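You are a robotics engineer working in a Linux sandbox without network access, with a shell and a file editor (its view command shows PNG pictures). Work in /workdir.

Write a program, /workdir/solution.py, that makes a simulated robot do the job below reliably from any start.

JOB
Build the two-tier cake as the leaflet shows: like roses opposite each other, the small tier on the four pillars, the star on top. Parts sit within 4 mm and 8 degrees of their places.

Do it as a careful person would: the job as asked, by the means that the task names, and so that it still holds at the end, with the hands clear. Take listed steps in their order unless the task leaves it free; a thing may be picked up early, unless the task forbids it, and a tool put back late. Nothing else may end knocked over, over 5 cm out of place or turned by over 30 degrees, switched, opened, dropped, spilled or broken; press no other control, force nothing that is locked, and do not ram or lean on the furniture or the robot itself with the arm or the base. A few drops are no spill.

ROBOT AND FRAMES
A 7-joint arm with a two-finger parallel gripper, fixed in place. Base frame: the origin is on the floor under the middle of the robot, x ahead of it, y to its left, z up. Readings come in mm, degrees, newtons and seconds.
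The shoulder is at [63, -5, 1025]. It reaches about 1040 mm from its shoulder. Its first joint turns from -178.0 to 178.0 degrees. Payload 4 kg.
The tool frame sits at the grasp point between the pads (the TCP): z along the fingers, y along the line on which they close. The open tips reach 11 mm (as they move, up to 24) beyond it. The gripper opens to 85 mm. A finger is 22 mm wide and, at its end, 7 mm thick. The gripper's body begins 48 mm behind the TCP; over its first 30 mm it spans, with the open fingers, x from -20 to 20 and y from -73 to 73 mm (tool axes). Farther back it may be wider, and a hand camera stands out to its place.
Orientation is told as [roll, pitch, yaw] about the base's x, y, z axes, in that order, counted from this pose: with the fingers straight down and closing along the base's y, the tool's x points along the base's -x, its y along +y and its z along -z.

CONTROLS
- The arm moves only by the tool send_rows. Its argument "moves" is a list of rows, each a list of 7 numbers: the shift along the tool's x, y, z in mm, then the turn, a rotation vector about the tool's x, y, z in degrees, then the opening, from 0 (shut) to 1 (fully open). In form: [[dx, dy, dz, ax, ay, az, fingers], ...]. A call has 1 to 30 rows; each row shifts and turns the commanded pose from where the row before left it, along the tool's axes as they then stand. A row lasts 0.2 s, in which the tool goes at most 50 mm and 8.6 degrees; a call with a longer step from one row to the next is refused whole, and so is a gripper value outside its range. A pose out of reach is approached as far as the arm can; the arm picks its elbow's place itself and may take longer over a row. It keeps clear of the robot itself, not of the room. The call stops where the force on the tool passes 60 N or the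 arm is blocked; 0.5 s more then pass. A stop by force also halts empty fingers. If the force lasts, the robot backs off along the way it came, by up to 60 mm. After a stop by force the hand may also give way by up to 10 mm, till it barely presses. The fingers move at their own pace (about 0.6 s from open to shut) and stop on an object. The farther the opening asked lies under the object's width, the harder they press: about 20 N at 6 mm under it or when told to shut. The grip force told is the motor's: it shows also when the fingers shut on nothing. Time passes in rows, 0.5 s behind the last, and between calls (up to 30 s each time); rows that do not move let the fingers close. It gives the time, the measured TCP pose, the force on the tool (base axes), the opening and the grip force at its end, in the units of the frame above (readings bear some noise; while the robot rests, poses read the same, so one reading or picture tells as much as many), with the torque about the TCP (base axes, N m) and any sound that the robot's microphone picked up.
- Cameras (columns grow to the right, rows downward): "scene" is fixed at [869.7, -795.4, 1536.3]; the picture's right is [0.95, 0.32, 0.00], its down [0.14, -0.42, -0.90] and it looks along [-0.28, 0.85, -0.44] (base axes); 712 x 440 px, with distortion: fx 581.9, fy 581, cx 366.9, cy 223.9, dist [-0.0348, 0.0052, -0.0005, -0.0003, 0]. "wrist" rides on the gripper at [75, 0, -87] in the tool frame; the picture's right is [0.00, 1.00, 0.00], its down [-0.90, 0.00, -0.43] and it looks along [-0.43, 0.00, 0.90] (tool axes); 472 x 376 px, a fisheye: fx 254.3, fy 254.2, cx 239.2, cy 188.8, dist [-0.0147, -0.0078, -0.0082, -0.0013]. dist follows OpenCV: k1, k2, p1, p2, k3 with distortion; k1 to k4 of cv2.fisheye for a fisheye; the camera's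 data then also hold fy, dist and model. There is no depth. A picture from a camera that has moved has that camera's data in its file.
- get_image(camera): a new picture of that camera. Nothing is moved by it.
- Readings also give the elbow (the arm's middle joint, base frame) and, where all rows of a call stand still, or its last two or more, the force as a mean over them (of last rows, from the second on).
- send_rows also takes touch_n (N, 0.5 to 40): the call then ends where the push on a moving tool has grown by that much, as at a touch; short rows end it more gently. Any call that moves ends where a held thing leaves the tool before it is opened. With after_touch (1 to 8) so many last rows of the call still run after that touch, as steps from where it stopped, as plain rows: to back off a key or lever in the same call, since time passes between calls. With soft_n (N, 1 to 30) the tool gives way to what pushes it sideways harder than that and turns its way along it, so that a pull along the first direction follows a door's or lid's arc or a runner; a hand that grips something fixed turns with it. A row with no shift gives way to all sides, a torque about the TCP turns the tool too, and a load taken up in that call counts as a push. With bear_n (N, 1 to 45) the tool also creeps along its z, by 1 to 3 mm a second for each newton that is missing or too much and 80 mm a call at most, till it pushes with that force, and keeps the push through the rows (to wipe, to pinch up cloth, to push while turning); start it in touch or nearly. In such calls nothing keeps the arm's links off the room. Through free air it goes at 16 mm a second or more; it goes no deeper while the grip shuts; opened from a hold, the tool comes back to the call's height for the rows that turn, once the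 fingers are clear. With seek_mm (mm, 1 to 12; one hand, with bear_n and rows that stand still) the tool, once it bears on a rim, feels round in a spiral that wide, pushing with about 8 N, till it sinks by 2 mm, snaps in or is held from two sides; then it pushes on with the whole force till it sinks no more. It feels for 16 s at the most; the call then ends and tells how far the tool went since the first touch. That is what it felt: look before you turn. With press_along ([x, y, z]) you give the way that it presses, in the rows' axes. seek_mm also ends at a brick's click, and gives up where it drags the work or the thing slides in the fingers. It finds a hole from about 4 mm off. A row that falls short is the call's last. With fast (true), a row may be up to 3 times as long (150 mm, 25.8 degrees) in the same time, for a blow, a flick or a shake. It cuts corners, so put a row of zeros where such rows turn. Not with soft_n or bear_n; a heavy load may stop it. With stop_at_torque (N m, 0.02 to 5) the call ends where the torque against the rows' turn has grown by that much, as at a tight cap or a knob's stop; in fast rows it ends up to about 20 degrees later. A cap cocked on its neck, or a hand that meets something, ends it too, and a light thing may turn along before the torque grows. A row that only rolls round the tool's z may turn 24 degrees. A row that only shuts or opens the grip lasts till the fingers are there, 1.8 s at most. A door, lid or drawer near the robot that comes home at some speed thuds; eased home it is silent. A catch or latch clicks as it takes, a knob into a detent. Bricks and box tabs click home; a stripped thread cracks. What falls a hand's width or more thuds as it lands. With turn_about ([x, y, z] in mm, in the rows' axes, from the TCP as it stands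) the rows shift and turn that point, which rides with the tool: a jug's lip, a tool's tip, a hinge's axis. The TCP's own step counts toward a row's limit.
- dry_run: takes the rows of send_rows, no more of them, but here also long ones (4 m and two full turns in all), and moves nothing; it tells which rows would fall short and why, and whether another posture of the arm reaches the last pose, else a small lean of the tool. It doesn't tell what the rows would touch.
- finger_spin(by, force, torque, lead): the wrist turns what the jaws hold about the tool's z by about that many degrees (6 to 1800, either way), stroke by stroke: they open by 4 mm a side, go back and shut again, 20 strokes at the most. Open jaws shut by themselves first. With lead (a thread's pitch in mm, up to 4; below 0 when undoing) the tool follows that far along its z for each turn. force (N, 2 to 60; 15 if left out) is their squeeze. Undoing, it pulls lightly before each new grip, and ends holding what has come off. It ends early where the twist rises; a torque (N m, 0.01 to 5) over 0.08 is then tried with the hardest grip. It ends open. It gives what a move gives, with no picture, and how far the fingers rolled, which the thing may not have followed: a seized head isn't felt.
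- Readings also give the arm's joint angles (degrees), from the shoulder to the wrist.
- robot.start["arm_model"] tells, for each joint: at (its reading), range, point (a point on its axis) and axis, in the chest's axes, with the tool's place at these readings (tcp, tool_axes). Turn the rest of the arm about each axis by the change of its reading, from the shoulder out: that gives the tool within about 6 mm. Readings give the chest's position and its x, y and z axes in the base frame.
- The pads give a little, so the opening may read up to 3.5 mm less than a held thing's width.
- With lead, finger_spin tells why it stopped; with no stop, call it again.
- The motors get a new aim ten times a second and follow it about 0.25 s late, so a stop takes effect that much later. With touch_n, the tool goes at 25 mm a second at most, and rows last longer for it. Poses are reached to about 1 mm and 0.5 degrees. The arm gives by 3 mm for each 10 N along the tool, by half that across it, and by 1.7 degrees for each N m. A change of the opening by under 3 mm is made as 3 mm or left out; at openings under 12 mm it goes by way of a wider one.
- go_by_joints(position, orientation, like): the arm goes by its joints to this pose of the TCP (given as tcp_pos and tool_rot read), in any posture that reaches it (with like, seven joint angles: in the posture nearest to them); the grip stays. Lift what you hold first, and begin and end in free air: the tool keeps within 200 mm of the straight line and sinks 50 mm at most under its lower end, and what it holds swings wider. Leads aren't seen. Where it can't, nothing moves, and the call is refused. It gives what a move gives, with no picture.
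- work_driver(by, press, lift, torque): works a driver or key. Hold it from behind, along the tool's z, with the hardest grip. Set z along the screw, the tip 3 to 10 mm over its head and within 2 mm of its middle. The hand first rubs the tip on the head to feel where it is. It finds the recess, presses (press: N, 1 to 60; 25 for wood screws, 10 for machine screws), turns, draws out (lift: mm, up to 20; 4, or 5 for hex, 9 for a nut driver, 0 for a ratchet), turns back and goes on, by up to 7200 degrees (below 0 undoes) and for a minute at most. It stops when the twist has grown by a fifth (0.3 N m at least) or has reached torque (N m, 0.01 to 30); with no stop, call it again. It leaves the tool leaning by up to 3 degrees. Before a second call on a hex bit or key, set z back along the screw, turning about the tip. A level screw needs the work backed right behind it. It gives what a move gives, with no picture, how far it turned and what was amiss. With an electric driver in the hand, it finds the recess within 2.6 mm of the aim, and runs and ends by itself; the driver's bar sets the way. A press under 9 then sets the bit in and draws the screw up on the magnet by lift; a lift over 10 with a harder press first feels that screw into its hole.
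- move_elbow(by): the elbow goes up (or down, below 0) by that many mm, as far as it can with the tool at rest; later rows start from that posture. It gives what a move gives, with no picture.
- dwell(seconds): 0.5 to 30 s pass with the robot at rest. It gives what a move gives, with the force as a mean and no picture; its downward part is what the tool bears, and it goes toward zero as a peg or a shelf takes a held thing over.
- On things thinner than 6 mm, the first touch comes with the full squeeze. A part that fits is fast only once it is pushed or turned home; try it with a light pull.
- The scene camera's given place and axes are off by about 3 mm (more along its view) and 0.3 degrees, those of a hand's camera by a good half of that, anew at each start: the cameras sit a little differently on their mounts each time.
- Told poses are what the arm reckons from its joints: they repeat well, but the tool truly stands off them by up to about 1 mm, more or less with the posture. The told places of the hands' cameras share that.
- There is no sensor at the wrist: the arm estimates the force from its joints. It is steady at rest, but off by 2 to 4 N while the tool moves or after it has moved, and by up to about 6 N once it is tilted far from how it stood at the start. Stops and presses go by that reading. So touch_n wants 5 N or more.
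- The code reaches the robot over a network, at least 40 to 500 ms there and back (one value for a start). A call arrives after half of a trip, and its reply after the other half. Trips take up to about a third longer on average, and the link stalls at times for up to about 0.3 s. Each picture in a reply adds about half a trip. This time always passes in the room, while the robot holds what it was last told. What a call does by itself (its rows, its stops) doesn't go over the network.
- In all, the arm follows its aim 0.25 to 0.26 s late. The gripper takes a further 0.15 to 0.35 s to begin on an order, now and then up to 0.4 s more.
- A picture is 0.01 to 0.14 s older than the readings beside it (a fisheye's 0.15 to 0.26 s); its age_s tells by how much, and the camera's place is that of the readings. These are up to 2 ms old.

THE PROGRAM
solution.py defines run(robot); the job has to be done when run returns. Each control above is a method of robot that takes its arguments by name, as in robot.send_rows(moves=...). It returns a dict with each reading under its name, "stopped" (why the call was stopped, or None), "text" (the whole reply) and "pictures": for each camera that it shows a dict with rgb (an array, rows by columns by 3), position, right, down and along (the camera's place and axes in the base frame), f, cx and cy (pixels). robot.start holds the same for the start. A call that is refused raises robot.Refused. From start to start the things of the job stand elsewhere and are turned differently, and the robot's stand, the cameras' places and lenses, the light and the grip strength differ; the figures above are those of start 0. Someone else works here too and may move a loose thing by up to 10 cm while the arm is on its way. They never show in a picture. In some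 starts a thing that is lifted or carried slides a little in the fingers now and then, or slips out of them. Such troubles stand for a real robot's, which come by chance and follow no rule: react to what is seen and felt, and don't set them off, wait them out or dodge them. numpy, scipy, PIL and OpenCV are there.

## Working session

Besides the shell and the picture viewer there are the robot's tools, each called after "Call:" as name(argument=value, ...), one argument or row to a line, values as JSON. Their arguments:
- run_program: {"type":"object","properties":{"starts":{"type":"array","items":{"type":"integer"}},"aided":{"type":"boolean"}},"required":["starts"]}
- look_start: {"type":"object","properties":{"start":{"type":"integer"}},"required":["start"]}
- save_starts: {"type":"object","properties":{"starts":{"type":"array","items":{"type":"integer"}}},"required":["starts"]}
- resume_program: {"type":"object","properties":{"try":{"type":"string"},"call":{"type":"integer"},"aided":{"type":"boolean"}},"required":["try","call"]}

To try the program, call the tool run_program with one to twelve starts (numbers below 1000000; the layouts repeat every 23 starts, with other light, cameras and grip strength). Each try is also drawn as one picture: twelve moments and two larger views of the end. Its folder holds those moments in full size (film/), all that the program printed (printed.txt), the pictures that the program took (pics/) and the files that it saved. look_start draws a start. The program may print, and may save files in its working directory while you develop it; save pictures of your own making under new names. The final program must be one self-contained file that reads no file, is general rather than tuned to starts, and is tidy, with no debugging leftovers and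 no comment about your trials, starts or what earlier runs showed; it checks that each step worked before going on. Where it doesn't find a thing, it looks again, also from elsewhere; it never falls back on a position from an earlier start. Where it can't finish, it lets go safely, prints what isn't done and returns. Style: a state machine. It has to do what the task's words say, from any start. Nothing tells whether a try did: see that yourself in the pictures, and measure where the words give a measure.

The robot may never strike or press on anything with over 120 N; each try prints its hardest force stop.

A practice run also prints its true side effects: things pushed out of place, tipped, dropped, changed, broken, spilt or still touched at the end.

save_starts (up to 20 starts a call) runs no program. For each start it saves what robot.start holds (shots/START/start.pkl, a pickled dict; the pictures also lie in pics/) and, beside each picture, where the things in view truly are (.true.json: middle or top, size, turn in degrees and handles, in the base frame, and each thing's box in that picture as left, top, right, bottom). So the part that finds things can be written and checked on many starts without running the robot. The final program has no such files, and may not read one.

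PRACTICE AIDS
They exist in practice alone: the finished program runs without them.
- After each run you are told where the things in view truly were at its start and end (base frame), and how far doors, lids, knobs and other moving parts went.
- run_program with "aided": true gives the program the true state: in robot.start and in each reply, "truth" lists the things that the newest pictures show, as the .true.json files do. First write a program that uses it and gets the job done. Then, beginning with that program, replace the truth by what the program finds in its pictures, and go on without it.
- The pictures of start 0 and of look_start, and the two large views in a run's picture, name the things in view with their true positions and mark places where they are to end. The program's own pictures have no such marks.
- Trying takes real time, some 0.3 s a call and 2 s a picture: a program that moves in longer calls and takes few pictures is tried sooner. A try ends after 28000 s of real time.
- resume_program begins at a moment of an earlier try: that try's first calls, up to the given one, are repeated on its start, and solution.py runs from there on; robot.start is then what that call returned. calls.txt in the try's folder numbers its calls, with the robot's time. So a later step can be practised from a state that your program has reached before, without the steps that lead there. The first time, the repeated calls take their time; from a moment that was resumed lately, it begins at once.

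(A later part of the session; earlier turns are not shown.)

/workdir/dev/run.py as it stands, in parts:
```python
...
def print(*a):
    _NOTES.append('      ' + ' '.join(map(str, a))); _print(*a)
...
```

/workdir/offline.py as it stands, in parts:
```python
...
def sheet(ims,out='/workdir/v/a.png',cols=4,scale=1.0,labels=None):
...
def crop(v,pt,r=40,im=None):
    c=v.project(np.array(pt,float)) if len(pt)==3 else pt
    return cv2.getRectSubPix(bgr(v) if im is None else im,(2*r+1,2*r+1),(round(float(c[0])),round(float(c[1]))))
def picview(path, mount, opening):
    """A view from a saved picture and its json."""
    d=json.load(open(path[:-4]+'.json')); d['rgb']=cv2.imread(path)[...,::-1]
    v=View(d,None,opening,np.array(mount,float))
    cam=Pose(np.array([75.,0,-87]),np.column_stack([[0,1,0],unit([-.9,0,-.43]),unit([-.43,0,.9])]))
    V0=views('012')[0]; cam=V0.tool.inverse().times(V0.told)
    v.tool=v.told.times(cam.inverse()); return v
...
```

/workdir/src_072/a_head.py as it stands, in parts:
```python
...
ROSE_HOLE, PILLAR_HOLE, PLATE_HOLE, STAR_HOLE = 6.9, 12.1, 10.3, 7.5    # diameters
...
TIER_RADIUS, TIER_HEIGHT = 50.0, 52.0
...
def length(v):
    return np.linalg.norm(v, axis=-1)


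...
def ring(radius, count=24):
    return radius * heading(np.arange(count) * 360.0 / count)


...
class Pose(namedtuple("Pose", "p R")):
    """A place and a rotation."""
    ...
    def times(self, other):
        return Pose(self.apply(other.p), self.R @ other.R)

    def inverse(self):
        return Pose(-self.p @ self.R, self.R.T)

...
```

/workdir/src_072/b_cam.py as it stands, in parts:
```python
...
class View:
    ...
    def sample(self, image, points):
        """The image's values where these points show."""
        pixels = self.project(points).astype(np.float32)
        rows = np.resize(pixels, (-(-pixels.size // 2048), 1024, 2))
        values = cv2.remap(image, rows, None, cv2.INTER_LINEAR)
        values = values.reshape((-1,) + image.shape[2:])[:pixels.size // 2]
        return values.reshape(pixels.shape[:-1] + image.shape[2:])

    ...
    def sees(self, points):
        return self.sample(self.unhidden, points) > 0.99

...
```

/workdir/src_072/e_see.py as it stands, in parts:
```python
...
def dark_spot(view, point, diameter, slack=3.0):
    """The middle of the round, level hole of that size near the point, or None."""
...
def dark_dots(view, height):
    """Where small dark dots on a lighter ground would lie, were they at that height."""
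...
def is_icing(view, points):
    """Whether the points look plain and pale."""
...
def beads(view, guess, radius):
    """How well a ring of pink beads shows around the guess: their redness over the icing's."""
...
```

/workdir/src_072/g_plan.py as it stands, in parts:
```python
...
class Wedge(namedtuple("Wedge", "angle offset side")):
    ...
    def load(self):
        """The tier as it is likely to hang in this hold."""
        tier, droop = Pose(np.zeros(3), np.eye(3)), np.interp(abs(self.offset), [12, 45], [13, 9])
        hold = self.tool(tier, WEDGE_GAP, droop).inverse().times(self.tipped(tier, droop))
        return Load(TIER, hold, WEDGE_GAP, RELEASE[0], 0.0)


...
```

```bash
cd /workdir; cat > t71.py <<'EOF'
from offline import *
import sys
V=[picview(p,np.zeros(6),85) for p in sorted(glob.glob('runs/072_start79/pics/*_wrist.png'))[1:18]]
top=np.array([115,574,895+52.])
ims=[];lab=[]
for n,v in enumerate(V):
    if not v.sees(top): continue
    dots=dark_dots(v,top[2]); d=length(dots-top) if len(dots) else np.array([99])
    p=dots[d.argmin()]
    rgb=v.sample(v.rgb,top+ring(25.))
    print(n, 'dist',length(v.eye-top).round(), 'dot',d.min().round(1),'icing',is_icing(v,p+ring(25.)),'beads',round(beads(v,p,TIER_RADIUS-4),4),'spot',dark_spot(v,p,STAR_HOLE), np.median(rgb,0), np.median(v.rgb.mean(-1)))
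    ims.append(crop(v,top,90)); lab.append(n)
sheet(ims,cols=4,scale=2,labels=lab)
EOF
python3 t71.py
```

```text
Traceback (most recent call last):
  File "/workdir/t71.py", line 3, in <module>
    V=[picview(p,np.zeros(6),85) for p in sorted(glob.glob('runs/072_start79/pics/*_wrist.png'))[1:18]]
       ~~~~~~~^^^^^^^^^^^^^^^^^^
  File "/workdir/offline.py", line 32, in picview
    V0=views('012')[0]; cam=V0.tool.inverse().times(V0.told)
       ~~~~~~~~~~~~^^^
IndexError: list index out of range
```

View /workdir/v/a.png

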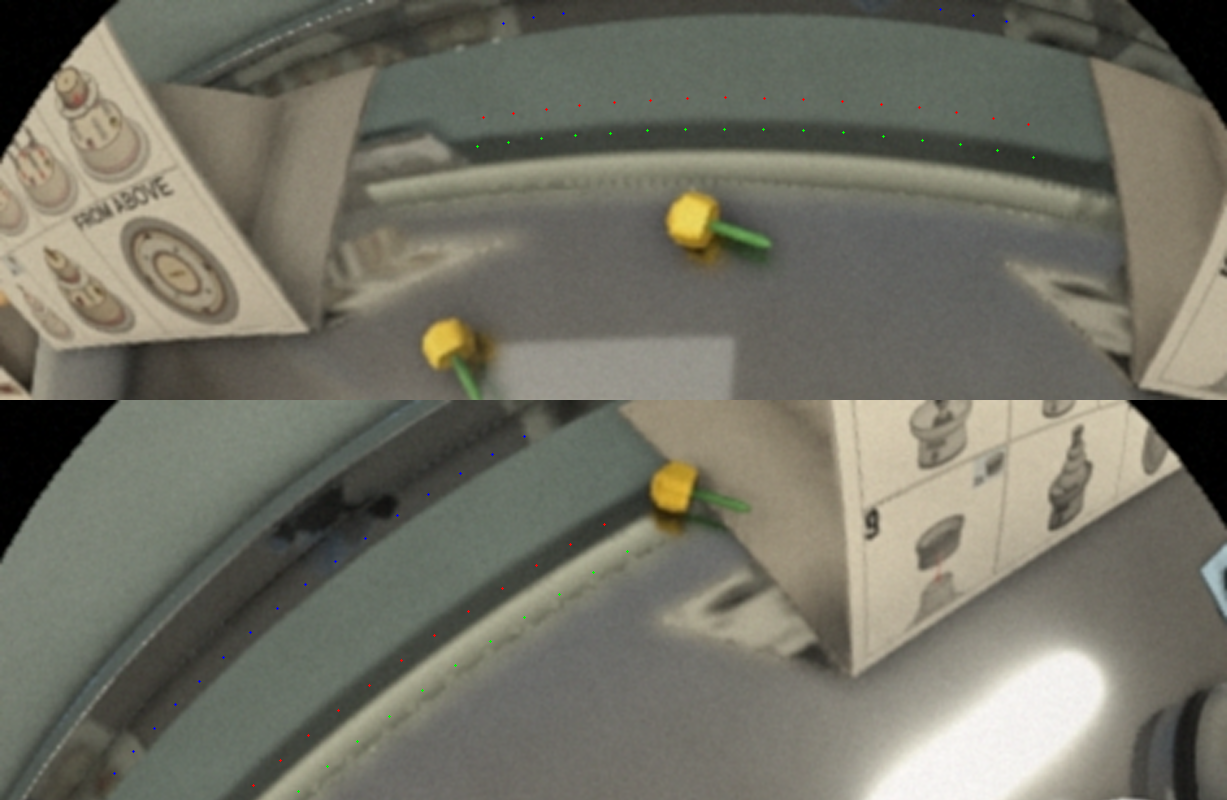

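```bash
cd /workdir; ls runs | tr '\n' ' '; ls runs/071_start86; sed -i "s/V0=views('012')\[0\]; cam=V0.tool.inverse().times(V0.told)/cam=CAM/" offline.py; cat >> offline.py <<'EOF'
_d=pickle.load(open(sorted(glob.glob('/workdir/runs/071_start86/views*.pkl'))[0],'rb'))[0]
CAM=Pose(*_d['tool']).inverse().times(Pose(*_d['told']))
EOF
python3 t71.py
```

```text
002_start1 004_start1 005_start1 006_start8 007_start23 007_start26 007_start30 007_start34 007_start35 007_start39 007_start40 007_start44 008_start9 009_start9 010_start9 011_start9 012_start0 013_start0 014_start0 015_start0 016_start0 017_start0 018_start0 019_start0 020_start0 021_start0 022_start0 023_start0 024_start0 025_start0 026_start0 027_start9 028_start9 029_start11 030_start11 031_start0 032_start0 033_start0 033_start11 034_start1 034_start10 034_start11 034_start12 034_start13 034_start2 034_start3 034_start4 034_start5 034_start6 034_start7 034_start8 035_start1 035_start12 035_start13 035_start15 035_start17 035_start3 035_start6 035_start7 036_start13 037_start13 038_start13 039_start13 040_start13 041_start13 042_start0 042_start12 042_start13 042_start14 042_start16 042_start21 042_start22 042_start3 042_start4 042_start5 043_start0 043_start13 043_start16 044_start0 044_start13 045_start0 045_start10 045_start11 045_start12 045_start13 045_start16 045_start8 045_start9 046_start12 046_start17 046_start18 046_start19 046_start2 046_start20 046_start21 046_start8 047_start19 048_start19 049_start19 050_start19 051_start46 051_start49 051_start50 051_start52 051_start53 051_start58 051_start60 051_start61 051_start67 051_start68 052_start113 052_start67 052_start90 053_start47 053_start48 053_start51 053_start54 053_start55 053_start56 053_start57 053_start59 053_start62 053_start63 053_start64 053_start65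 054_start51 055_start65 056_start54 057_start63 058_start60 059_start63 060_start54 061_start51 062_start51 063_start51 064_start51 065_start51 066_start51 066_start54 066_start63 067_start66 067_start71 067_start74 067_start77 067_start81 067_start88 068_start71 069_start71 070_start71 071_start100 071_start111 071_start69 071_start70 071_start72 071_start73 071_start75 071_start76 071_start86 071_start89 071_start94 071_start97 072_start104 072_start109 072_start136 072_start78 072_start79 072_start80 072_start82 072_start83 072_start84 072_start85 072_start87 072_start91 calls.txt
film
film.png
job.pkl
moves.txt
notes.txt
pics
printed.txt
solution.py
views00.pkl
views01.pkl
views02.pkl
views03.pkl
1 dist 620.0 dot 56.2 icing True beads 0.0 spot None [254.9 254.8 254.9] 152.66667
2 dist 329.0 dot 0.2 icing True beads 0.0529 spot [115.1 573.6 947. ] [255. 255. 255.] 154.0
3 dist 380.0 dot 0.7 icing True beads 0.0671 spot None [255. 255. 255.] 151.33333
6 dist 425.0 dot 100.4 icing False beads 0.0045 spot None [255. 255. 255.] 157.66667
11 dist 203.0 dot 0.9 icing True beads 0.0066 spot [115.4 574.7 947. ] [255. 255. 255.] 154.66667
12 dist 230.0 dot 1.0 icing True beads 0.0014 spot [115.7 574.5 947. ] [254.9 254.8 254.9] 169.33333
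13 dist 215.0 dot 1.0 icing True beads 0.0006 spot [115.3 574.9 947. ] [255. 255. 255.] 171.0
15 dist 398.0 dot 1.9 icing True beads 0.0 spot [114.8 575.5 947. ] [255. 255. 255.] 168.0
16 dist 329.0 dot 0.4 icing True beads 0.0564 spot [115.2 573.8 947. ] [254.8 255.  254.9] 158.33333
```

View /workdir/v/a.png

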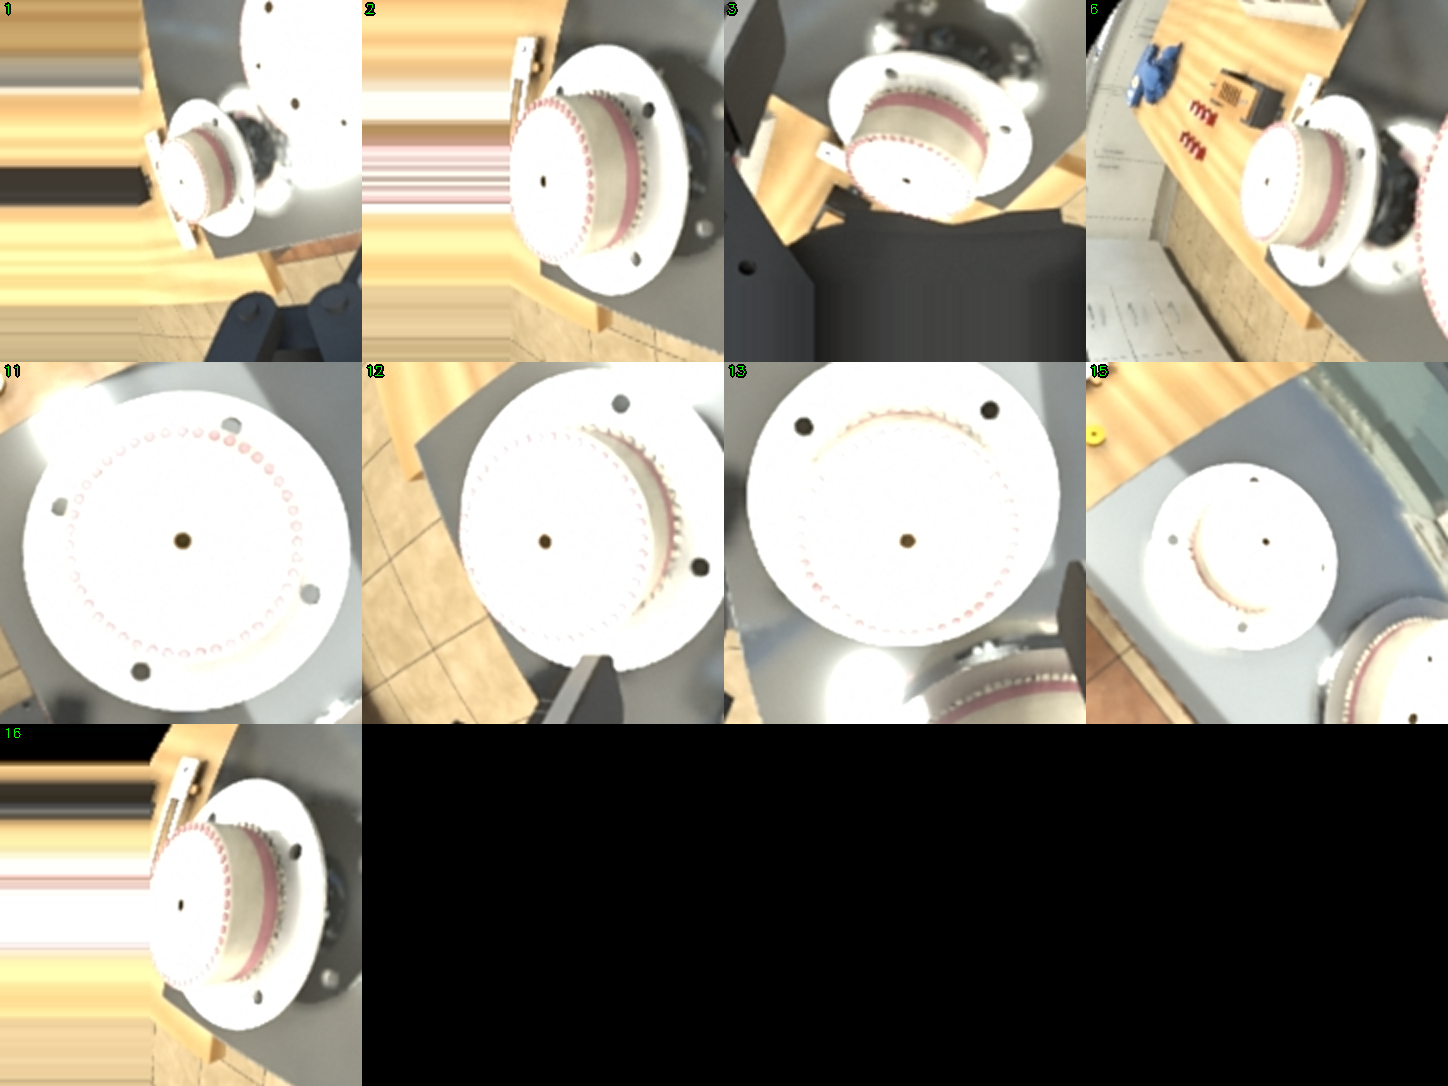

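```bash
cd /workdir; cat > t72.py <<'EOF'
import glob, cv2, numpy as np
for r in sorted(glob.glob('runs/07[12]_*')+glob.glob('runs/05[13]_*')+glob.glob('runs/067_*')):
    P=sorted(glob.glob(r+'/pics/*_wrist.png'))[2:8]
    if not P: print(r,'none'); continue
    I=[cv2.imread(p) for p in P]
    print(r, 'median',np.median([np.median(i.mean(-1)) for i in I]).round(), 'sat share', np.mean([(i.min(-1)>=253).mean() for i in I]).round(3))
EOF
python3 t72.py; grep -n "beads\|find_tier" src/*.py; sed -n 280,478p src/h_job.py
```

```text
runs/051_start46 median 109.0 sat share 0.002
runs/051_start49 median 116.0 sat share 0.0
runs/051_start50 median 121.0 sat share 0.009
runs/051_start52 median 132.0 sat share 0.067
runs/051_start53 median 127.0 sat share 0.037
runs/051_start58 median 127.0 sat share 0.009
runs/051_start60 median 120.0 sat share 0.015
runs/051_start61 median 107.0 sat share 0.0
runs/051_start67 median 124.0 sat share 0.001
runs/051_start68 median 117.0 sat share 0.005
runs/053_start47 median 113.0 sat share 0.0
runs/053_start48 median 107.0 sat share 0.006
runs/053_start51 median 119.0 sat share 0.004
runs/053_start54 median 119.0 sat share 0.006
runs/053_start55 median 118.0 sat share 0.036
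runs/053_start56 median 122.0 sat share 0.006
runs/053_start57 median 112.0 sat share 0.0
runs/053_start59 median 129.0 sat share 0.001
runs/053_start62 median 134.0 sat share 0.093
runs/053_start63 median 127.0 sat share 0.087
runs/053_start64 median 127.0 sat share 0.087
runs/053_start65 median 122.0 sat share 0.022
runs/067_start66 median 122.0 sat share 0.003
runs/067_start71 median 126.0 sat share 0.026
runs/067_start74 median 116.0 sat share 0.003
runs/067_start77 median 112.0 sat share 0.026
runs/067_start81 median 102.0 sat share 0.0
runs/067_start88 median 128.0 sat share 0.101
runs/071_start100 median 118.0 sat share 0.009
runs/071_start111 median 104.0 sat share 0.0
runs/071_start69 median 120.0 sat share 0.012
runs/071_start70 median 122.0 sat share 0.012
runs/071_start72 median 115.0 sat share 0.011
runs/071_start73 median 126.0 sat share 0.042
runs/071_start75 median 117.0 sat share 0.007
runs/071_start76 median 117.0 sat share 0.001
runs/071_start86 median 114.0 sat share 0.014
runs/071_start89 median 118.0 sat share 0.046
runs/071_start94 median 133.0 sat share 0.047
runs/071_start97 median 125.0 sat share 0.039
runs/072_start104 median 122.0 sat share 0.023
runs/072_start109 median 119.0 sat share 0.099
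runs/072_start136 median 108.0 sat share 0.01
runs/072_start78 median 116.0 sat share 0.032
runs/072_start79 median 153.0 sat share 0.171
runs/072_start80 median 119.0 sat share 0.076
runs/072_start82 median 106.0 sat share 0.003
runs/072_start83 median 133.0 sat share 0.045
runs/072_start84 median 105.0 sat share 0.004
runs/072_start85 median 108.0 sat share 0.002
runs/072_start87 median 119.0 sat share 0.025
runs/072_start91 median 130.0 sat share 0.037
src/e_see.py:177:def beads(view, guess, radius):
src/e_see.py:178:    """How well a ring of pink beads shows around the guess: their redness over the icing's."""
src/e_see.py:188:def find_tier_top(view, height, allowed):
src/e_see.py:191:            and is_icing(view, point + ring(25.0)) and beads(view, point, TIER_RADIUS - 4) > 0.012]
src/e_see.py:194:    return max(spots, key=lambda spot: beads(view, spot, TIER_RADIUS - 4), default=None)
src/e_see.py:197:def find_tier(views, base, yaw, allowed):
src/e_see.py:199:    tops = [(view, find_tier_top(view, base + TIER_HEIGHT, allowed)) for view in views]
src/h_job.py:222:        tier = find_tier(views, base, self.bench.yaw, self.beside_cake)
src/h_job.py:226:                tier = find_tier(views, base, self.bench.yaw, self.beside_cake)
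            choices = [load._replace(cost=load.cost + 2.5 * self.misses.count(load.opening))
                       for load in TO_LAY[kind]]
            other = Pick(*planner.plan_pick(name, pose, choices, lambda load: planner.lay_options(
                name, load, places[:12] + places[12::8])[1].min()), places)
            plan = min(plan, other, key=lambda plan: plan.cost)
        return plan

    def plan_push(self, cost):
        """A Push that makes the target, a rose on the counter, cheaper to take; or None."""
        kind, _, pose = self.parts[self.target]
        if kind is not ROSE or pose.p[2] > self.bench.p[2] + RACK_HEIGHT or self.layings > 3:
            return None
        push = self.planner.plan_push(self.target, pose)
        if push is None or self.plan_pick(pose.shifted(push.shift)).cost > cost - 1:
            return None
        return push

    def pick(self):
        """Makes sure that the part is still there, takes it and lifts it."""
        arm, part = self.arm, self.parts[self.target]
        cost, grasp, load, self.places = self.plan_pick(part.pose)
        self.planned_push = self.plan_push(cost) if cost > AWKWARD else None
        if self.planned_push is not None:
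            return State.PUSH
        if grasp is None:
            self.target = self.candidates()[-1]
            raise Trouble("the part can not be reached")
        note('cost', round(cost, 1), load.width, load.opening)
        arm.grip(load.opening)
        self.planner.travel(grasp.shifted(-APPROACH * grasp.axis))
        if not self.shows(part, arm.look()):
            raise Trouble("the part has moved")
        self.misses.append(load.opening)
        if not arm.feel(line(arm.aim, grasp, 5.0), 8):
            raise Trouble("the fingers met something")
        for asked in (max(load.width - 7, 0), 0):
            arm.grip(asked)
            if not max(asked + 1.5, 0.58 * load.width) < arm.opening < 1.42 * load.width:
                raise Trouble(f"the fingers shut to {arm.opening} mm")
        self.load, self.attempts = load.squared(), 0
        self.forget(self.target)
        arm.straight(arm.aim.shifted(lift(grasp, load)), step=8.0)
        self.check_load()
        self.misses.pop()
        return State.INSERT if self.places is None else State.LAY

    def push(self):
        """Pushes the target along the counter with the shut fingers."""
        arm, part, (behind, stroke, shift) = self.arm, self.parts[self.target], self.planned_push
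        arm.grip(0)
        self.planner.travel(behind.shifted(-APPROACH * behind.axis))
        if not self.shows(part, arm.look()):
            raise Trouble("the part has moved")
        if not arm.feel(line(arm.aim, behind, 5.0), 8):
            raise Trouble("the fingers met something")
        arm.feel(line(behind, behind.shifted(stroke), 4.0), 8)
        short = min(length(behind.p + stroke - arm.aim.p), length(shift))
        pushed = part.pose.shifted(shift - short * unit(shift))
        arm.straight(arm.aim.shifted(-5 * unit(stroke)))
        self.draw_back()
        self.forget(self.target)
        self.target, self.layings = self.note(part._replace(pose=pushed)), self.layings + 1
        return State.CHOOSE

    def shows(self, part, view):
        """Whether the view bears out the part's pose. A missing pillar or star is forgotten."""
        if part.kind is ROSE:
            return self.rose_shows(self.target, view)
        socket = part.pose.apply((part.kind.tip - SOCKET_DEPTH) * Z)
        _, score = fit_outline([view], part.kind.shape, part.pose, (2, 2, 0.5, 1.5, 1.5, 3),
                               floor=socket[2])
        note('there', round(score, 2), dark_spot(view, socket, HOLE_SIZE[part.kind]))
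        if score < CLEAR_OUTLINE and dark_spot(view, socket, HOLE_SIZE[part.kind]) is not None:
            self.lost_at = part.pose.p
            self.forget(self.target)
        return self.target in self.parts

    def check_load(self):
        if self.arm.opening < self.load.width / 2:
            raise Trouble("the part has left the fingers")

    def let_go(self):
        self.arm.grip(self.load.opening)
        self.load = None

    def draw_back(self):
        self.arm.straight(self.arm.aim.shifted(-APPROACH * self.arm.aim.axis), step=10.0)

    def lay(self):
        """Puts the part down where it can be taken up better."""
        arm, load = self.arm, self.load
        tools, costs = self.planner.lay_options(self.target, load, self.places)
        if np.isinf(costs.min()):
            raise Trouble("there is no place to put the part down")
        tool = tools[costs.argmin()]
        self.planner.travel(tool.shifted(0.7 * lift(tool, load)), load)
        self.check_load()
        arm.feel(line(arm.aim, tool, 5.0), 6)
        self.let_go()
        self.draw_back()
        self.target = self.note(Part(load.kind, self.step.colour, tool.times(load.hold)))
        self.layings += 1
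        return State.CHOOSE

    def insert_options(self, load):
        return self.planner.insert_options(load, self.hole(self.step), GUIDED[load.kind],
                                           self.cake.R[:, 0])

    def held_part(self, view, hole):
        """The pose of the part in the hand, over that hole."""
        kind, guess = self.load.kind, view.tool.times(self.load.hold)
        icing = (hole, TIER_RADIUS - 8) if kind is STAR else (self.cake.p, CAKE_RADIUS - 8)
        part = held_rose(view, guess) if kind is ROSE \
            else swung_to(guess, kind, view.eye, held_tip(view, kind, guess, hole, icing))
        if part is None:
            raise Trouble("the part's tip does not show")
        return part

    def insert_tool(self, hole):
        """The tool pose for the hole, best with icing behind the tip; another at each attempt."""
        tools, costs = self.insert_options(self.load)
        if np.isinf(costs.min()):
            raise Trouble("the hole can not be reached with this hold")
        sights = unit([(hole - tool.apply(self.arm.camera.p)) * [1, 1, 0] for tool in tools])
        outward = np.maximum(sights @ unit(hole - self.cake.p), 0) * (self.load.kind is PILLAR)
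        detours = np.abs(self.planner.detours(tools) - 0.3 * (self.attempts % 3))
        best = (costs + 0.5 * outward + detours / (1 if self.attempts else 3)).argmin()
        return tools[best], sights[best]

    def insert(self):
        """Guides the tip into its hole along the line of sight, lowers the part and lets go."""
        arm, kind, hole = self.arm, self.step.kind, self.hole(self.step)
        try:
            tool, sight = self.insert_tool(hole)
        finally:
            self.attempts += 1
        across = tool.times(self.load.hold).R[:, 0]
        hover = HOVER * Z + ((18 if kind is PILLAR else 11) - 6 * (self.attempts % 2)) * sight
        self.planner.travel(tool.shifted(hover), self.load)
        for _ in range(4):
            self.check_load()
            view = arm.look()
            hole = dark_spot(view, hole, HOLE_SIZE[kind], 5.0)
            if hole is None:
                self.relocate_cake()
                raise Trouble("the hole is not where it was")
            part = self.held_part(view, hole)
            note('tilt', angle_between(part.axis, -Z).round(1), 'hole', hole - self.hole(self.step))
            if angle_between(part.axis, -Z) < 130 / kind.tip:
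                break
            tool = upright(kind, hole, across).times(part.inverse()).times(view.tool)
            arm.straight(tool.shifted(hover), step=8.0, swing=3.0)
        else:
            raise Trouble("the part does not come upright")

        tip = part.apply(kind.tip * Z)
        mouth, sight = arm.aim.shifted(hole - tip), unit(tip - view.eye)
        path = line(arm.aim, mouth.shifted(-9 * sight), 5.0)
        path += line(path[-1], mouth.shifted(2.5 * sight), 2.5) + [mouth.shifted(2.5 * sight)]
        path += line(path[-1], mouth.shifted(-7 * Z), 2.0)
        path += line(path[-1], mouth.shifted(-GUIDED[kind] * Z), 4.0)
        arm.feel(path, 5)
        self.check_load()
        note('depth', round(mouth.p[2] - arm.pose.p[2], 1))
        if mouth.p[2] - arm.pose.p[2] < ENTERED:
            raise Trouble("the part does not go into its hole")
        if kind is ROSE:
            shown = stem_area(arm.look(), arm.aim.times(self.load.hold)) / stem_area(view, part)
            note('stem', round(shown, 2))
            if shown > 0.85:
                self.attempts = MOST_ATTEMPTS
                raise Trouble("the stem has missed its hole")
        self.let_go()
        return State.CHECK

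    def relocate_cake(self):
        """Looks whether the large tier still stands where it stood."""
        for view in self.look_round(self.cake.p, 330, 60, 2):
            cake = find_cake(view, self.cake.p[2], self.cake.yaw)
            if cake is not None and length(cake.p - self.cake.p) > 3:
                self.note_cake(cake)

    def seated_part(self, views, seat):
        """The pose of the step's part, standing in its hole at or over its seat; or None."""
        kind = self.step.kind
        if kind is ROSE:
            return standing_rose(views, self.step.colour, seat)
        doubt = (1, 1, 6, 1.5, 1.5, 6 if kind is STAR else 0.1)
        part, score = fit_outline(views, kind.shape, seat, doubt, floor=self.hole(self.step)[2])
        note('score', round(score, 2))
        return part if score > (CLEAR_OUTLINE if len(views) == 1 else FAINT_OUTLINE) else None

    def check(self):
        """Makes sure that the step's part sits in its place; if it sits badly, takes it again."""
        step, seat = self.step, self.seat(self.step)
        self.things[step.name] = step.kind.solids(seat)
        views = [self.arm.look()]
        self.draw_back()
        part = self.seated_part(views, seat)
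```

```bash
cd /workdir; cat src/f_parts.py; cat dev/run.py dev/hooks.py; cat ed.py
```

```text
# --------------------------------------------------------------------------------------
# Finding the roses
# --------------------------------------------------------------------------------------
def tint(view, colour):
    """How much of the colour each pixel has; 0 where it is merely tinged."""
    if colour not in view.tints:
        r, g, b = np.moveaxis(view.rgb, -1, 0)
        amount, least = {"pink": (np.minimum(r - g, r + 2 * b - 3 * g), 0.07),
                         "yellow": (np.minimum(np.minimum(r, g) - b, 5 * g - 2 * r - 3 * b), 0.13),
                         "green": (g - np.maximum(r, b), 0.035)}[colour]
        purity = amount / (view.rgb.max(-1) + 25)
        view.tints[colour] = amount * np.clip(purity / least - 0.9, 0, 1).astype(np.float32)
    return view.tints[colour]


def facing(view, point):
    """A frame at the point whose z runs along the line of sight."""
    return Pose(point, axes(point - view.eye, view.pose.R[:, 0]))


def head_at(view, colour, point):
    """The middle of the rose head that shows near the point, as far away as that, or None."""
    points, amount, _ = top_view(view, facing(view, point), 30, 1.0, tint(view, colour))
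    off = length(points - point)
    level = np.percentile(amount[off < 12], 85)
    if level < 15:
        return None
    evidence, radii = np.clip(amount / level, 0, 1) ** 0.4, np.hypot(*np.mgrid[-19:20, -19:20])
    inside, outside = (cv2.filter2D(evidence, -1, shape / shape.sum()) for shape in (
        np.clip(ROSE_RADIUS + 0.5 - radii, 0, 1), (radii > ROSE_RADIUS + 1.5) & (radii < 19)))
    scores = np.where(off < 11, cv2.GaussianBlur(inside - outside, (0, 0), 1.0), -1)
    best = scores > scores.max() - 0.02
    whole = inside[best].mean() > 0.55 and outside[best].mean() < 0.35
    return points[best].mean(0) if whole else None


def head_rays(view, colour):
    """Lines of sight to the patches of that colour."""
    smooth = cv2.GaussianBlur(tint(view, colour), (0, 0), 3.0) * view.unhidden
    peaks = (smooth == cv2.dilate(smooth, np.ones((15, 15), np.uint8))) & (smooth > 18)
    pixels = np.argwhere(peaks)[np.argsort(-smooth[peaks])[:14], ::-1]
    return view.ray(pixels.astype(float))


def locate_head(views, colour, point):
    """The head near the point from all views that show it: (place, those views), or None."""
    for _ in range(2):
        spots = [(view, head_at(view, colour, point)) for view in views if view.scale(point) > 0.5
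                 and view.sees(facing(view, point).apply(ring(12, 8))).all()]
        looked = len(spots)
        spots = [(view, unit(spot - view.eye)) for view, spot in spots if spot is not None]
        while True:
            if len(spots) < max(2, looked / 2):
                return None
            eyes, rays = np.array([view.eye for view, _ in spots]), np.array([r for _, r in spots])
            point, miss = intersect(eyes, rays)
            if miss < 4.5:
                break
            spots.pop(int(length(np.cross(rays, point - eyes)).argmax()))
        if angle_between(rays[:, None], rays[None]).max() < 12:
            return None
    return point, [view for view, _ in spots]


def find_heads(views, colour, plausible):
    """The places of the rose heads of that colour, the best seen first.

    plausible(place, slack) tells whether a head could be that near to the place."""
    sights = [(view, head_rays(view, colour)) for view in views]
    tried, heads = [], []
    for (one, rays_one), (other, rays_other) in itertools.combinations(sights, 2):
        for rays in itertools.product(rays_one, rays_other):
            point, miss = intersect([one.eye, other.eye], rays)
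            if miss > 5 or not plausible(point, 25.0) or any(length(point - p) < 9 for p in tried):
                continue
            tried.append(point)
            found = locate_head(views, colour, point)
            if found and plausible(found[0], 2.0):
                heads.append(found)
                tried.append(found[0])
    result = []
    for place, _ in sorted(heads, key=lambda head: -len(head[1])):
        if all(length(place - other) > 18 for other in result):
            result.append(place)
    return result


def stem_axis(views, head, allowed):
    """The allowed direction from the head's middle to the stem's tip; None if no stem shows."""
    along = np.arange(14.0, ROSE_TIP + 8, 2.0)
    weights = np.where(along < ROSE_TIP - 3, 1.0, np.where(along > ROSE_TIP + 1, -1.5, 0.0))
    greens = [cv2.GaussianBlur(tint(view, "green"), (0, 0), 1.2 * view.scale(head))
              for view in views]

    def scores(directions):
        points = head + directions[:, None] * along[:, None]
        total = sum(view.sample(green, points) @ weights / (weights > 0).sum()
                    for view, green in zip(views, greens))
        return np.where(allowed(directions), total / len(views), -99)

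    rises = np.linspace(-1, 1, 2000)
    directions = heading(np.arange(2000) * 137.508) * np.sqrt(1 - rises ** 2)[:, None] \
        + rises[:, None] * Z
    best = directions[scores(directions).argmax()]
    grid = flat(list(itertools.product(np.linspace(-0.12, 0.12, 17), repeat=2)))
    directions = unit(best + grid @ axes(best, np.array([0.6, 0.8, 0.1])).T)
    values = scores(directions)
    return directions[values.argmax()] if values.max() > 4 else None


def stem_marks(view, rose):
    """Lines of sight to the stem's middle near the guess, and to its tip (or None)."""
    sight = unit(rose.p - view.eye)
    slant = length(np.cross(sight, rose.axis))
    across, green = unit(np.cross(sight, rose.axis)), tint(view, "green")
    clear = (ROSE_RADIUS + 3) / max(slant, 0.01) if dot(sight, rose.axis) > -0.3 else 17.0
    offsets, marks, levels = np.arange(-8, 8.1, 0.4), [], []
    for along in np.arange(clear, ROSE_TIP - 3, 2.0):
        points = rose.p + along * rose.axis + offsets[:, None] * across
        amount = view.sample(green, points)
        labels = ndimage.label(amount > 0.6 * amount.max())[0]
        run = labels == labels[amount.argmax()]
        if amount.max() > 8 and not run[0] and not run[-1] and run.sum() < 20:
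            marks.append(points[run].mean(0))
            levels.append(amount.max())
    marks = [mark for mark, level in zip(marks, levels) if level > 0.5 * np.median(levels)]
    if len(marks) < 2:
        return [], None
    onward = unit(marks[-1] - marks[0]) if len(marks) > 4 else rose.axis
    points = np.mean(marks[-3:], axis=0) + np.arange(0, 24, 0.25)[:, None] * onward
    fades = view.sample(green, points) < 0.35 * np.median(levels)
    tip = points[fades.argmax()] if fades.any() and view.sees(points[fades.argmax()]) else None
    return unit(np.array(marks) - view.eye), None if tip is None else unit(tip - view.eye)


def stem_misses(rose, eye, stem, tip):
    """How far the rose's stem and tip lie off these lines of sight, in units of their doubt."""
    if len(stem):
        yield stem @ unit(np.cross(rose.p - eye, rose.axis)) * length(rose.p - eye) / 0.5
    if tip is not None:
        yield np.cross(tip, rose.apply((ROSE_TIP - 0.5) * Z) - eye) / 0.4


def moved(part, change):
    """The part shifted by change[:3] and turned about its own axes by change[3:]."""
    swing = Rotation.from_rotvec([*change, 0][3:6], degrees=True).as_matrix()
    return Pose(part.p + change[:3], part.R @ swing)


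def fit_rose(views, colour, guess, doubt):
    """The rose's pose from its head and stem; doubt is the guess's, in mm and degrees.

    Returns the pose and the number of views that show the tip."""
    rose, change = guess, np.zeros(5)
    for _ in range(3):
        sights = []
        for view in views:
            head = head_at(view, colour, rose.p + ROSE_MIDDLE * rose.axis)
            if head is not None:
                sights.append((view.eye, unit(head - view.eye), *stem_marks(view, rose)))
        if not sights:
            return None, 0

        def misses(values):
            pose, parts = moved(guess, values), [values / doubt]
            for eye, head, stem, tip in sights:
                parts += [np.cross(head, pose.apply(ROSE_MIDDLE * Z) - eye) / 1.3,
                          *stem_misses(pose, eye, stem, tip)]
            return np.concatenate(parts)

        change = least_squares(misses, change, loss="soft_l1", f_scale=2.0).x
        rose = moved(guess, change)
    return rose, sum(tip is not None for *_, tip in sights)


def along_axis(point, axis):
    """A pose with that origin and z axis, its x axis as high as can be."""
    return Pose(point, axes(axis, Z + 0.01 * X))


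def lying_rose(views, colour, head, floors):
    """The pose of the rose with that head over one of the floors; None if no stem shows."""
    axis = stem_axis(views, head, lambda ways: head[2] + ROSE_TIP * ways[:, 2] > min(floors) - 2)
    if axis is None:
        return None
    doubt = np.array([20.0, 20.0, 20.0, 30.0, 30.0])
    for floor in floors:
        if abs(head[2] - floor - ROSE_RADIUS - 1.5) < 5 and abs(axis[2]) < 0.6:
            head, doubt[2] = np.r_[head[:2], floor + ROSE_RADIUS + 0.3], 0.15
    rose, tips = fit_rose(views, colour, along_axis(head, axis), doubt)
    return along_axis(rose.p, rose.axis) if tips else None


def stem_root(view, rose, mark):
    """The line of sight to where the stem, followed back from a mark on it, meets the head."""
    points = (view.eye + mark * length(rose.apply(25 * Z) - view.eye)
              - np.arange(0, 24, 0.25)[:, None] * rose.axis)
    amounts = view.sample(tint(view, "green"), points)
    return unit(points[(amounts < 0.4 * amounts[0]).argmax()] - view.eye)


def held_rose(view, guess):
    """The pose of the rose in the hand, from its stem alone; None if the tip does not show."""
    axis = stem_axis([view], guess.p, lambda ways: angle_between(ways, guess.axis) < 35)
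    if axis is None:
        return None
    eye, rose = view.eye, Pose(guess.p, axes(axis, guess.R[:, 0]))
    stem, tip = stem_marks(view, rose)
    if tip is None:
        return None
    root = stem_root(view, rose, stem[len(stem) // 2])

    def misses(values):
        pose = moved(guess, values)
        rim = pose.apply((ROSE_BASE - 0.5) * Z) + ROSE_RADIUS * axes(pose.axis, eye - pose.p)[:, 0]
        return np.concatenate([values / [2, 2, 2, 15, 15], np.cross(root, rim - eye) / 0.5,
                               *stem_misses(pose, eye, stem, tip)])

    return moved(guess, least_squares(misses, np.zeros(5), loss="soft_l1", f_scale=2.0).x)


def standing_rose(views, colour, seat):
    """The pose of the rose that stands in its hole, at its seat or higher; or None."""
    middle = seat.apply(ROSE_MIDDLE * Z)
    heads = [(view, head_at(view, colour, middle + 3 * Z)) for view in views
             if view.sees(facing(view, middle).apply(ring(10, 8))).all()]
    sights = [(view.eye, unit(head - view.eye)) for view, head in heads if head is not None]
    if not sights:
        return None
    point = intersect(*zip(*sights, (middle, Z)))[0]
    return seat.shifted((point - middle) * Z)


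def stem_area(view, rose):
    """How many square mm of the held rose's stem show."""
    frame = facing(view, rose.apply(20 * Z))
    points, amount, _ = top_view(view, frame, 24, 0.5, tint(view, "green"))
    amount = amount[np.abs((points - rose.p) @ view.tool.R[:, 1]) < 9]
    return np.sum(amount > max(0.35 * amount.max(), 2)) / 4


# --------------------------------------------------------------------------------------
# Finding the pillars and the star
# --------------------------------------------------------------------------------------
def held_tip(view, kind, guess, hole, icing):
    """The line of sight to a held pillar's or star's tip near the hole, or None.

    icing is the middle and the radius of the plain ground against which it may show."""
    tip, radius = guess.apply(kind.tip * Z), kind.pieces[-1][2]
    sight = unit(tip - view.eye)
    across = unit(np.cross(sight, guess.axis))
    onward = np.cross(across, sight)
    steps, offsets = np.arange(-26, 20, 0.25), np.arange(-14, 14.1, 0.25)
    points = tip + steps[:, None, None] * onward + offsets[:, None] * across
    colours = np.log(view.sample(view.rgb, points) + 10)
    ground = view.on_plane(view.project(points), hole)
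    flanks, middle = (-int(4 * radius + 10), int(4 * radius + 10)), np.abs(offsets) < 5
    plain = view.sees(points) & (length(ground - icing[0]) < icing[1])
    plain = plain[:, np.abs(offsets) < radius + 4].all(1)
    contrast = np.minimum(*(length(colours - np.roll(colours, flank, 1)) for flank in flanks))
    contrast = ndimage.uniform_filter(contrast, (1, 7)) * middle
    contrast *= length(ground - hole) > radius + 3.5
    profile = contrast.max(1)
    capped = profile.clip(0, 0.2)
    ending = (ndimage.uniform_filter1d(capped * plain, 20, origin=9)
              - 2 * ndimage.uniform_filter1d(np.where(plain, capped, 0.2), 16, origin=-8))
    row = 44 + ending[44:-16].argmax()
    if ending[row] < 0.02:
        return None
    row -= (profile[row:row - 12:-1] > 0.5 * np.median(profile[row - 16:row])).argmax()
    column = int(round(ndimage.center_of_mass(contrast[row - 16:row - 4] ** 2)[1]))
    edges = np.sqrt(length(np.gradient(colours[row - 28:row - 8].mean(0), axis=0)))
    pairs = np.max([np.roll(edges, half) + np.roll(edges, -half)
                    for half in range(int(3.0 * radius), int(4.2 * radius) + 1)], axis=0)
    column += pairs[column - 10:column + 11].argmax() - 10
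    return unit(points[row, column] - 0.7 * (radius - 2.5) * onward - view.eye)


def swung_to(part, kind, eye, ray):
    """The part turned about its origin so that its tip lies on that line of sight, if any."""
    if ray is None:
        return None
    nearest = eye + ray * dot(part.p - eye, ray)
    beyond = np.sqrt(max(kind.tip ** 2 - length(nearest - part.p) ** 2, 0))
    return Pose(part.p, axes(nearest + beyond * ray - part.p, part.R[:, 0]))


# --------------------------------------------------------------------------------------
# Fitting the outline of the small tier and of the standing pillars
# --------------------------------------------------------------------------------------
def lathed(*pieces, at=np.zeros(3)):
    """A shape of round pieces (start, end, radius) along z."""
    return [Cylinder(at, Z, radius, start, end) for start, end, radius in pieces]


TIER_SHAPE = lathed((0, PLATE_THICKNESS, PLATE_RADIUS), (8, 22.5, TIER_RADIUS + 0.4),
                    (22.5, TIER_HEIGHT, TIER_RADIUS))
STAR_SHAPE = [FlatStar()] + lathed((STAR_NOTCH, STAR_TIP - 6, 2.5))
PILLAR_SHAPE = lathed((-22, PILLAR_CAP, 4), (PILLAR_CAP, -7, PILLAR_RADIUS), (-5, 29, 9),
                      (31, PILLAR_BASE, PILLAR_RADIUS), (PILLAR_BASE, PILLAR_TIP - 10, 5.5))
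PILLARS_SHAPE = [piece for hole in flat(PILLAR_HOLES)
                 for piece in lathed((7, 41, 9), (43, 48, PILLAR_RADIUS), (48, 54, 4), at=hole)]


def outline(eye, shape):
    """Points on the edges that the shape shows to the eye, and the way each edge runs."""
    points, ways = np.swapaxes([edge for piece in shape for edge in piece.edges(eye)], 0, 1)
    rays = points[:, None] + unit(eye - points)[:, None] * np.geomspace(1, 130, 40)[:, None]
    free = np.min([piece.distance(rays).min(1) for piece in shape], axis=0) > -0.3
    return points[free], ways[free]


def edge_strength(view, pixels, normals):
    """From 0 to 1: how clearly an edge with that normal runs through each pixel."""
    image = cv2.GaussianBlur(np.sqrt(view.rgb), (0, 0), 0.8)
    pixels = pixels.astype(np.float32)
    dy, dx = (cv2.remap(slope, pixels, None, cv2.INTER_LINEAR)
              for slope in np.gradient(image, axis=(0, 1)))
    nx, ny = normals[:, 0, None, None], normals[:, 1, None, None]
    strength = np.maximum(length(dx * nx + dy * ny) - length(dy * nx - dx * ny), 0)
    return strength / (strength + 0.5) * cv2.remap(view.unhidden, pixels, None, cv2.INTER_LINEAR)


def fit_outline(views, shape, guess, doubt, pinch=None, floor=0.0):
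    """The pose near the guess at which the shape's edges show best, and how well they do.

    doubt tells how far off the guess may be along its axes and about them. pinch is the pose of
    a tool that holds a soft thing: it gives along the tool's y. What is under floor is hidden."""
    pivot = Pose(np.zeros(3) if pinch is None else guess.local(pinch.apply(24 * Z)), np.eye(3))
    doubt = np.r_[doubt, 1e-3 if pinch is None else 4.0]

    def posed(change):
        return guess.times(moved(pivot, change)).times(pivot.inverse())

    def placed(points, change):
        points = posed(change).apply(points)
        if pinch is None:
            return points
        across = pinch.R[:, 1] * np.sign(pinch.R[2, 1])
        across = unit(across + posed(change).axis)
        return points - (0.19 + change[6] / 100) * np.outer((points - pinch.p) @ across, across)

    random, change, steps = np.random.default_rng(0), np.zeros(7), np.arange(-80, 81) / 4
    for spread in (1.0, 0.5, 0.2):
        strengths, slopes = [], []
        for view in views:
            points, ways = outline(posed(change).local(view.eye), shape)
            shown = view.sees(placed(points, change)) & (placed(points, change)[:, 2] > floor)
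            points, ways = points[shown], ways[shown]
            if len(points) < 20:
                continue
            pixels = view.project(placed(points, change))
            tangents = unit(view.project(placed(points + 0.1 * ways, change)) - pixels)
            normals = tangents[:, ::-1] * [1, -1]
            crossings = pixels[:, None] + steps[:, None] * normals[:, None]
            strengths.append(edge_strength(view, crossings, normals))
            nudged = [view.project(placed(points, change + step)) for step in np.eye(7) * 0.1]
            slopes.append(dot(nudged - pixels, normals).T / 0.1)
        if not strengths:
            return guess, 0.0
        strengths, slopes, centre = np.vstack(strengths), np.vstack(slopes), change
        trials = np.vstack([centre, centre + spread * doubt * random.normal(size=(12000, 7))])
        for _ in range(12):
            columns = np.clip(((trials - centre) @ slopes.T - steps[0]) * 4, 0, len(steps) - 1)
            scores = strengths[np.arange(len(slopes)), columns.round().astype(int)].mean(1)
            order = np.argsort(0.003 * ((trials / doubt) ** 2).sum(1) - scores)
            change, score, best = trials[order[0]], scores[order[0]], trials[order[:60]]
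            mates = random.integers(len(best), size=(3, 1200))
            trials = np.vstack([best, best[mates[0]] + 0.4 * (best[mates[1]] - best[mates[2]])])
    return posed(change), score


import time as _time, traceback as _tb
_SKIP = globals().get('_SKIP', ())
def _wrap(name):
    f = getattr(Job, name)
    def g(self):
        t = _time.process_time(); c = _STATE['call']; n = len(_LOG); r = None
        try:
            r = f(self); return r
        finally:
            l = self.load; x = ''
            if l is not None: x = 'hold %s ax %s w %s' % (l.hold.p, l.hold.axis.round(2).tolist(), self.arm.opening)
            if name in ('find',) and self.target in self.parts: p = self.parts[self.target].pose; x = '%s tilt %.0f' % (self.bench.local(p.p), angle_between(p.axis, -Z))
            _NOTES.append('%s/%s c%d v%d-%d cpu%.0f t%s %s' % (self.step.name if self.step else '', name, c, n, len(_LOG), _time.process_time() - t, (_STATE.get('last') or {}).get('time_s'), x))
    setattr(Job, name, g)
_NOTES = []
for _s in State:
    if hasattr(Job, _s.name.lower()): _wrap(_s.name.lower())
_print = print
def print(*a):
    _NOTES.append('      ' + ' '.join(map(str, a))); _print(*a)
def note(*a): _NOTES.append('      ' + ' '.join(map(str, a)))
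def run(robot):
    job = Job(_Spy(robot)); _STATE['job'] = job
    for s in _SKIP: STEPS.remove([x for x in STEPS if x.name == s][0])
    try: job.run()
    except Exception: print(_tb.format_exc()[-1500:])
    finally:
        _save(); open('notes.txt', 'w').write('\n'.join(_NOTES) + '\n')
        _pk.dump(dict(cake=job.cake and tuple(job.cake), bench=job.bench and tuple(job.bench), tier=job.tier and tuple(job.tier), mount=job.arm.mount), open('job.pkl', 'wb'))


# ===== development hooks =====
import pickle as _pk
np.set_printoptions(precision=1, suppress=True, linewidth=200)
_LOG = []
_STATE = {'call': 0, 'truth': None, 'tag': ''}
class _Spy:
    def __init__(s, robot): s._r = robot; s.start = robot.start; s.Refused = robot.Refused
    def __getattr__(s, name):
        f = getattr(s._r, name)
        def call(**k):
            _STATE['call'] += 1
            o = f(**k)
            if 'truth' in o: _STATE['truth'] = o['truth']
            if name == 'dry_run':
                if 'fall short' in o['text']: note('   dry:', o['text'][:260])
            elif name != 'get_image':
                _STATE['last'] = {a: b for a, b in o.items() if a not in ('pictures', 'truth')}
                _CALLS.append('%d %s n=%s %s t=%s p=%s r=%s F=%s T=%s w=%s g=%s j=%s %s %s' % (_STATE['call'], name, len(k.get('moves', [])), {a: b for a, b in k.items() if a != 'moves'}, o.get('time_s'), o.get('tcp_pos'), o.get('tool_rot'), o.get('ft_force'), o.get('ft_torque'), o.get('grip_width'), o.get('grip_force'), o.get('joint angles'), o.get('stopped'), [l for l in o['text'].split('\n') if l.split(':')[0] not in _STD]))
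                extra = [l for l in o['text'].split('\n') if l.split(':')[0] not in _STD and 'joints allow' not in l and 'mean force' not in l and 'stops so far' not in l and not l.startswith('stopped')]
                if o.get('stopped') or extra: print('   call', _STATE['call'], (o.get('stopped') or '')[:70], extra, o.get('ft_force'))
            return o
        return call
_CALLS = []
_STD = ('time_s', 'tcp_pos', 'tool_rot', 'ft_force', 'ft_torque', 'grip_width', 'grip_force', 'joint angles', 'elbow', 'chest position', 'chest axes')
_look = Arm.look
def _spy_look(self):
    v = _look(self)
    import inspect
    v.tag = _STATE['tag'] or '/'.join(f.function for f in inspect.stack()[1:4][::-1])
    v.n = len(_LOG)
    _LOG.append(dict(tag=v.tag, call=_STATE['call'], rgb=v.rgb.astype(np.uint8), told=tuple(v.told), tool=tuple(v.tool), opening=v.opening, focal=v.focal, centre=v.centre, lens=v.lens, mount=self.mount.copy(), truth=_STATE['truth'], last=_STATE.get('last'), hold=(lambda l: l and tuple(l.hold))(getattr(_STATE.get('job'),'load',None)), step=(lambda x: x and x.name)(getattr(_STATE.get('job'),'step',None))))
    return v
Arm.look = _spy_look
def _save():
    for i in range(0, len(_LOG), 60): _pk.dump(_LOG[i:i + 60], open('views%02d.pkl' % (i // 60), 'wb'))
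    open('moves.txt', 'w').write('\n'.join(_CALLS))
def sub(path, old, new):
    path = '/workdir/src/' + {'a':'a_head','b':'b_cam','c':'c_model','d':'d_arm','e':'e_see','f':'f_parts','g':'g_plan','h':'h_job'}[path] + '.py'
    s = open(path).read()
    assert s.count(old) == 1, (path, old, s.count(old))
    open(path, 'w').write(s.replace(old, new))
def between(path, start, end, new):
    path = '/workdir/src/' + {'a':'a_head','b':'b_cam','c':'c_model','d':'d_arm','e':'e_see','f':'f_parts','g':'g_plan','h':'h_job'}[path] + '.py'
    s = open(path).read()
    assert s.count(start) == 1, (start, s.count(start))
    a = s.index(start); b = s.index(end, a + 1) if end else len(s)
    open(path, 'w').write(s[:a] + new + s[b:])
```

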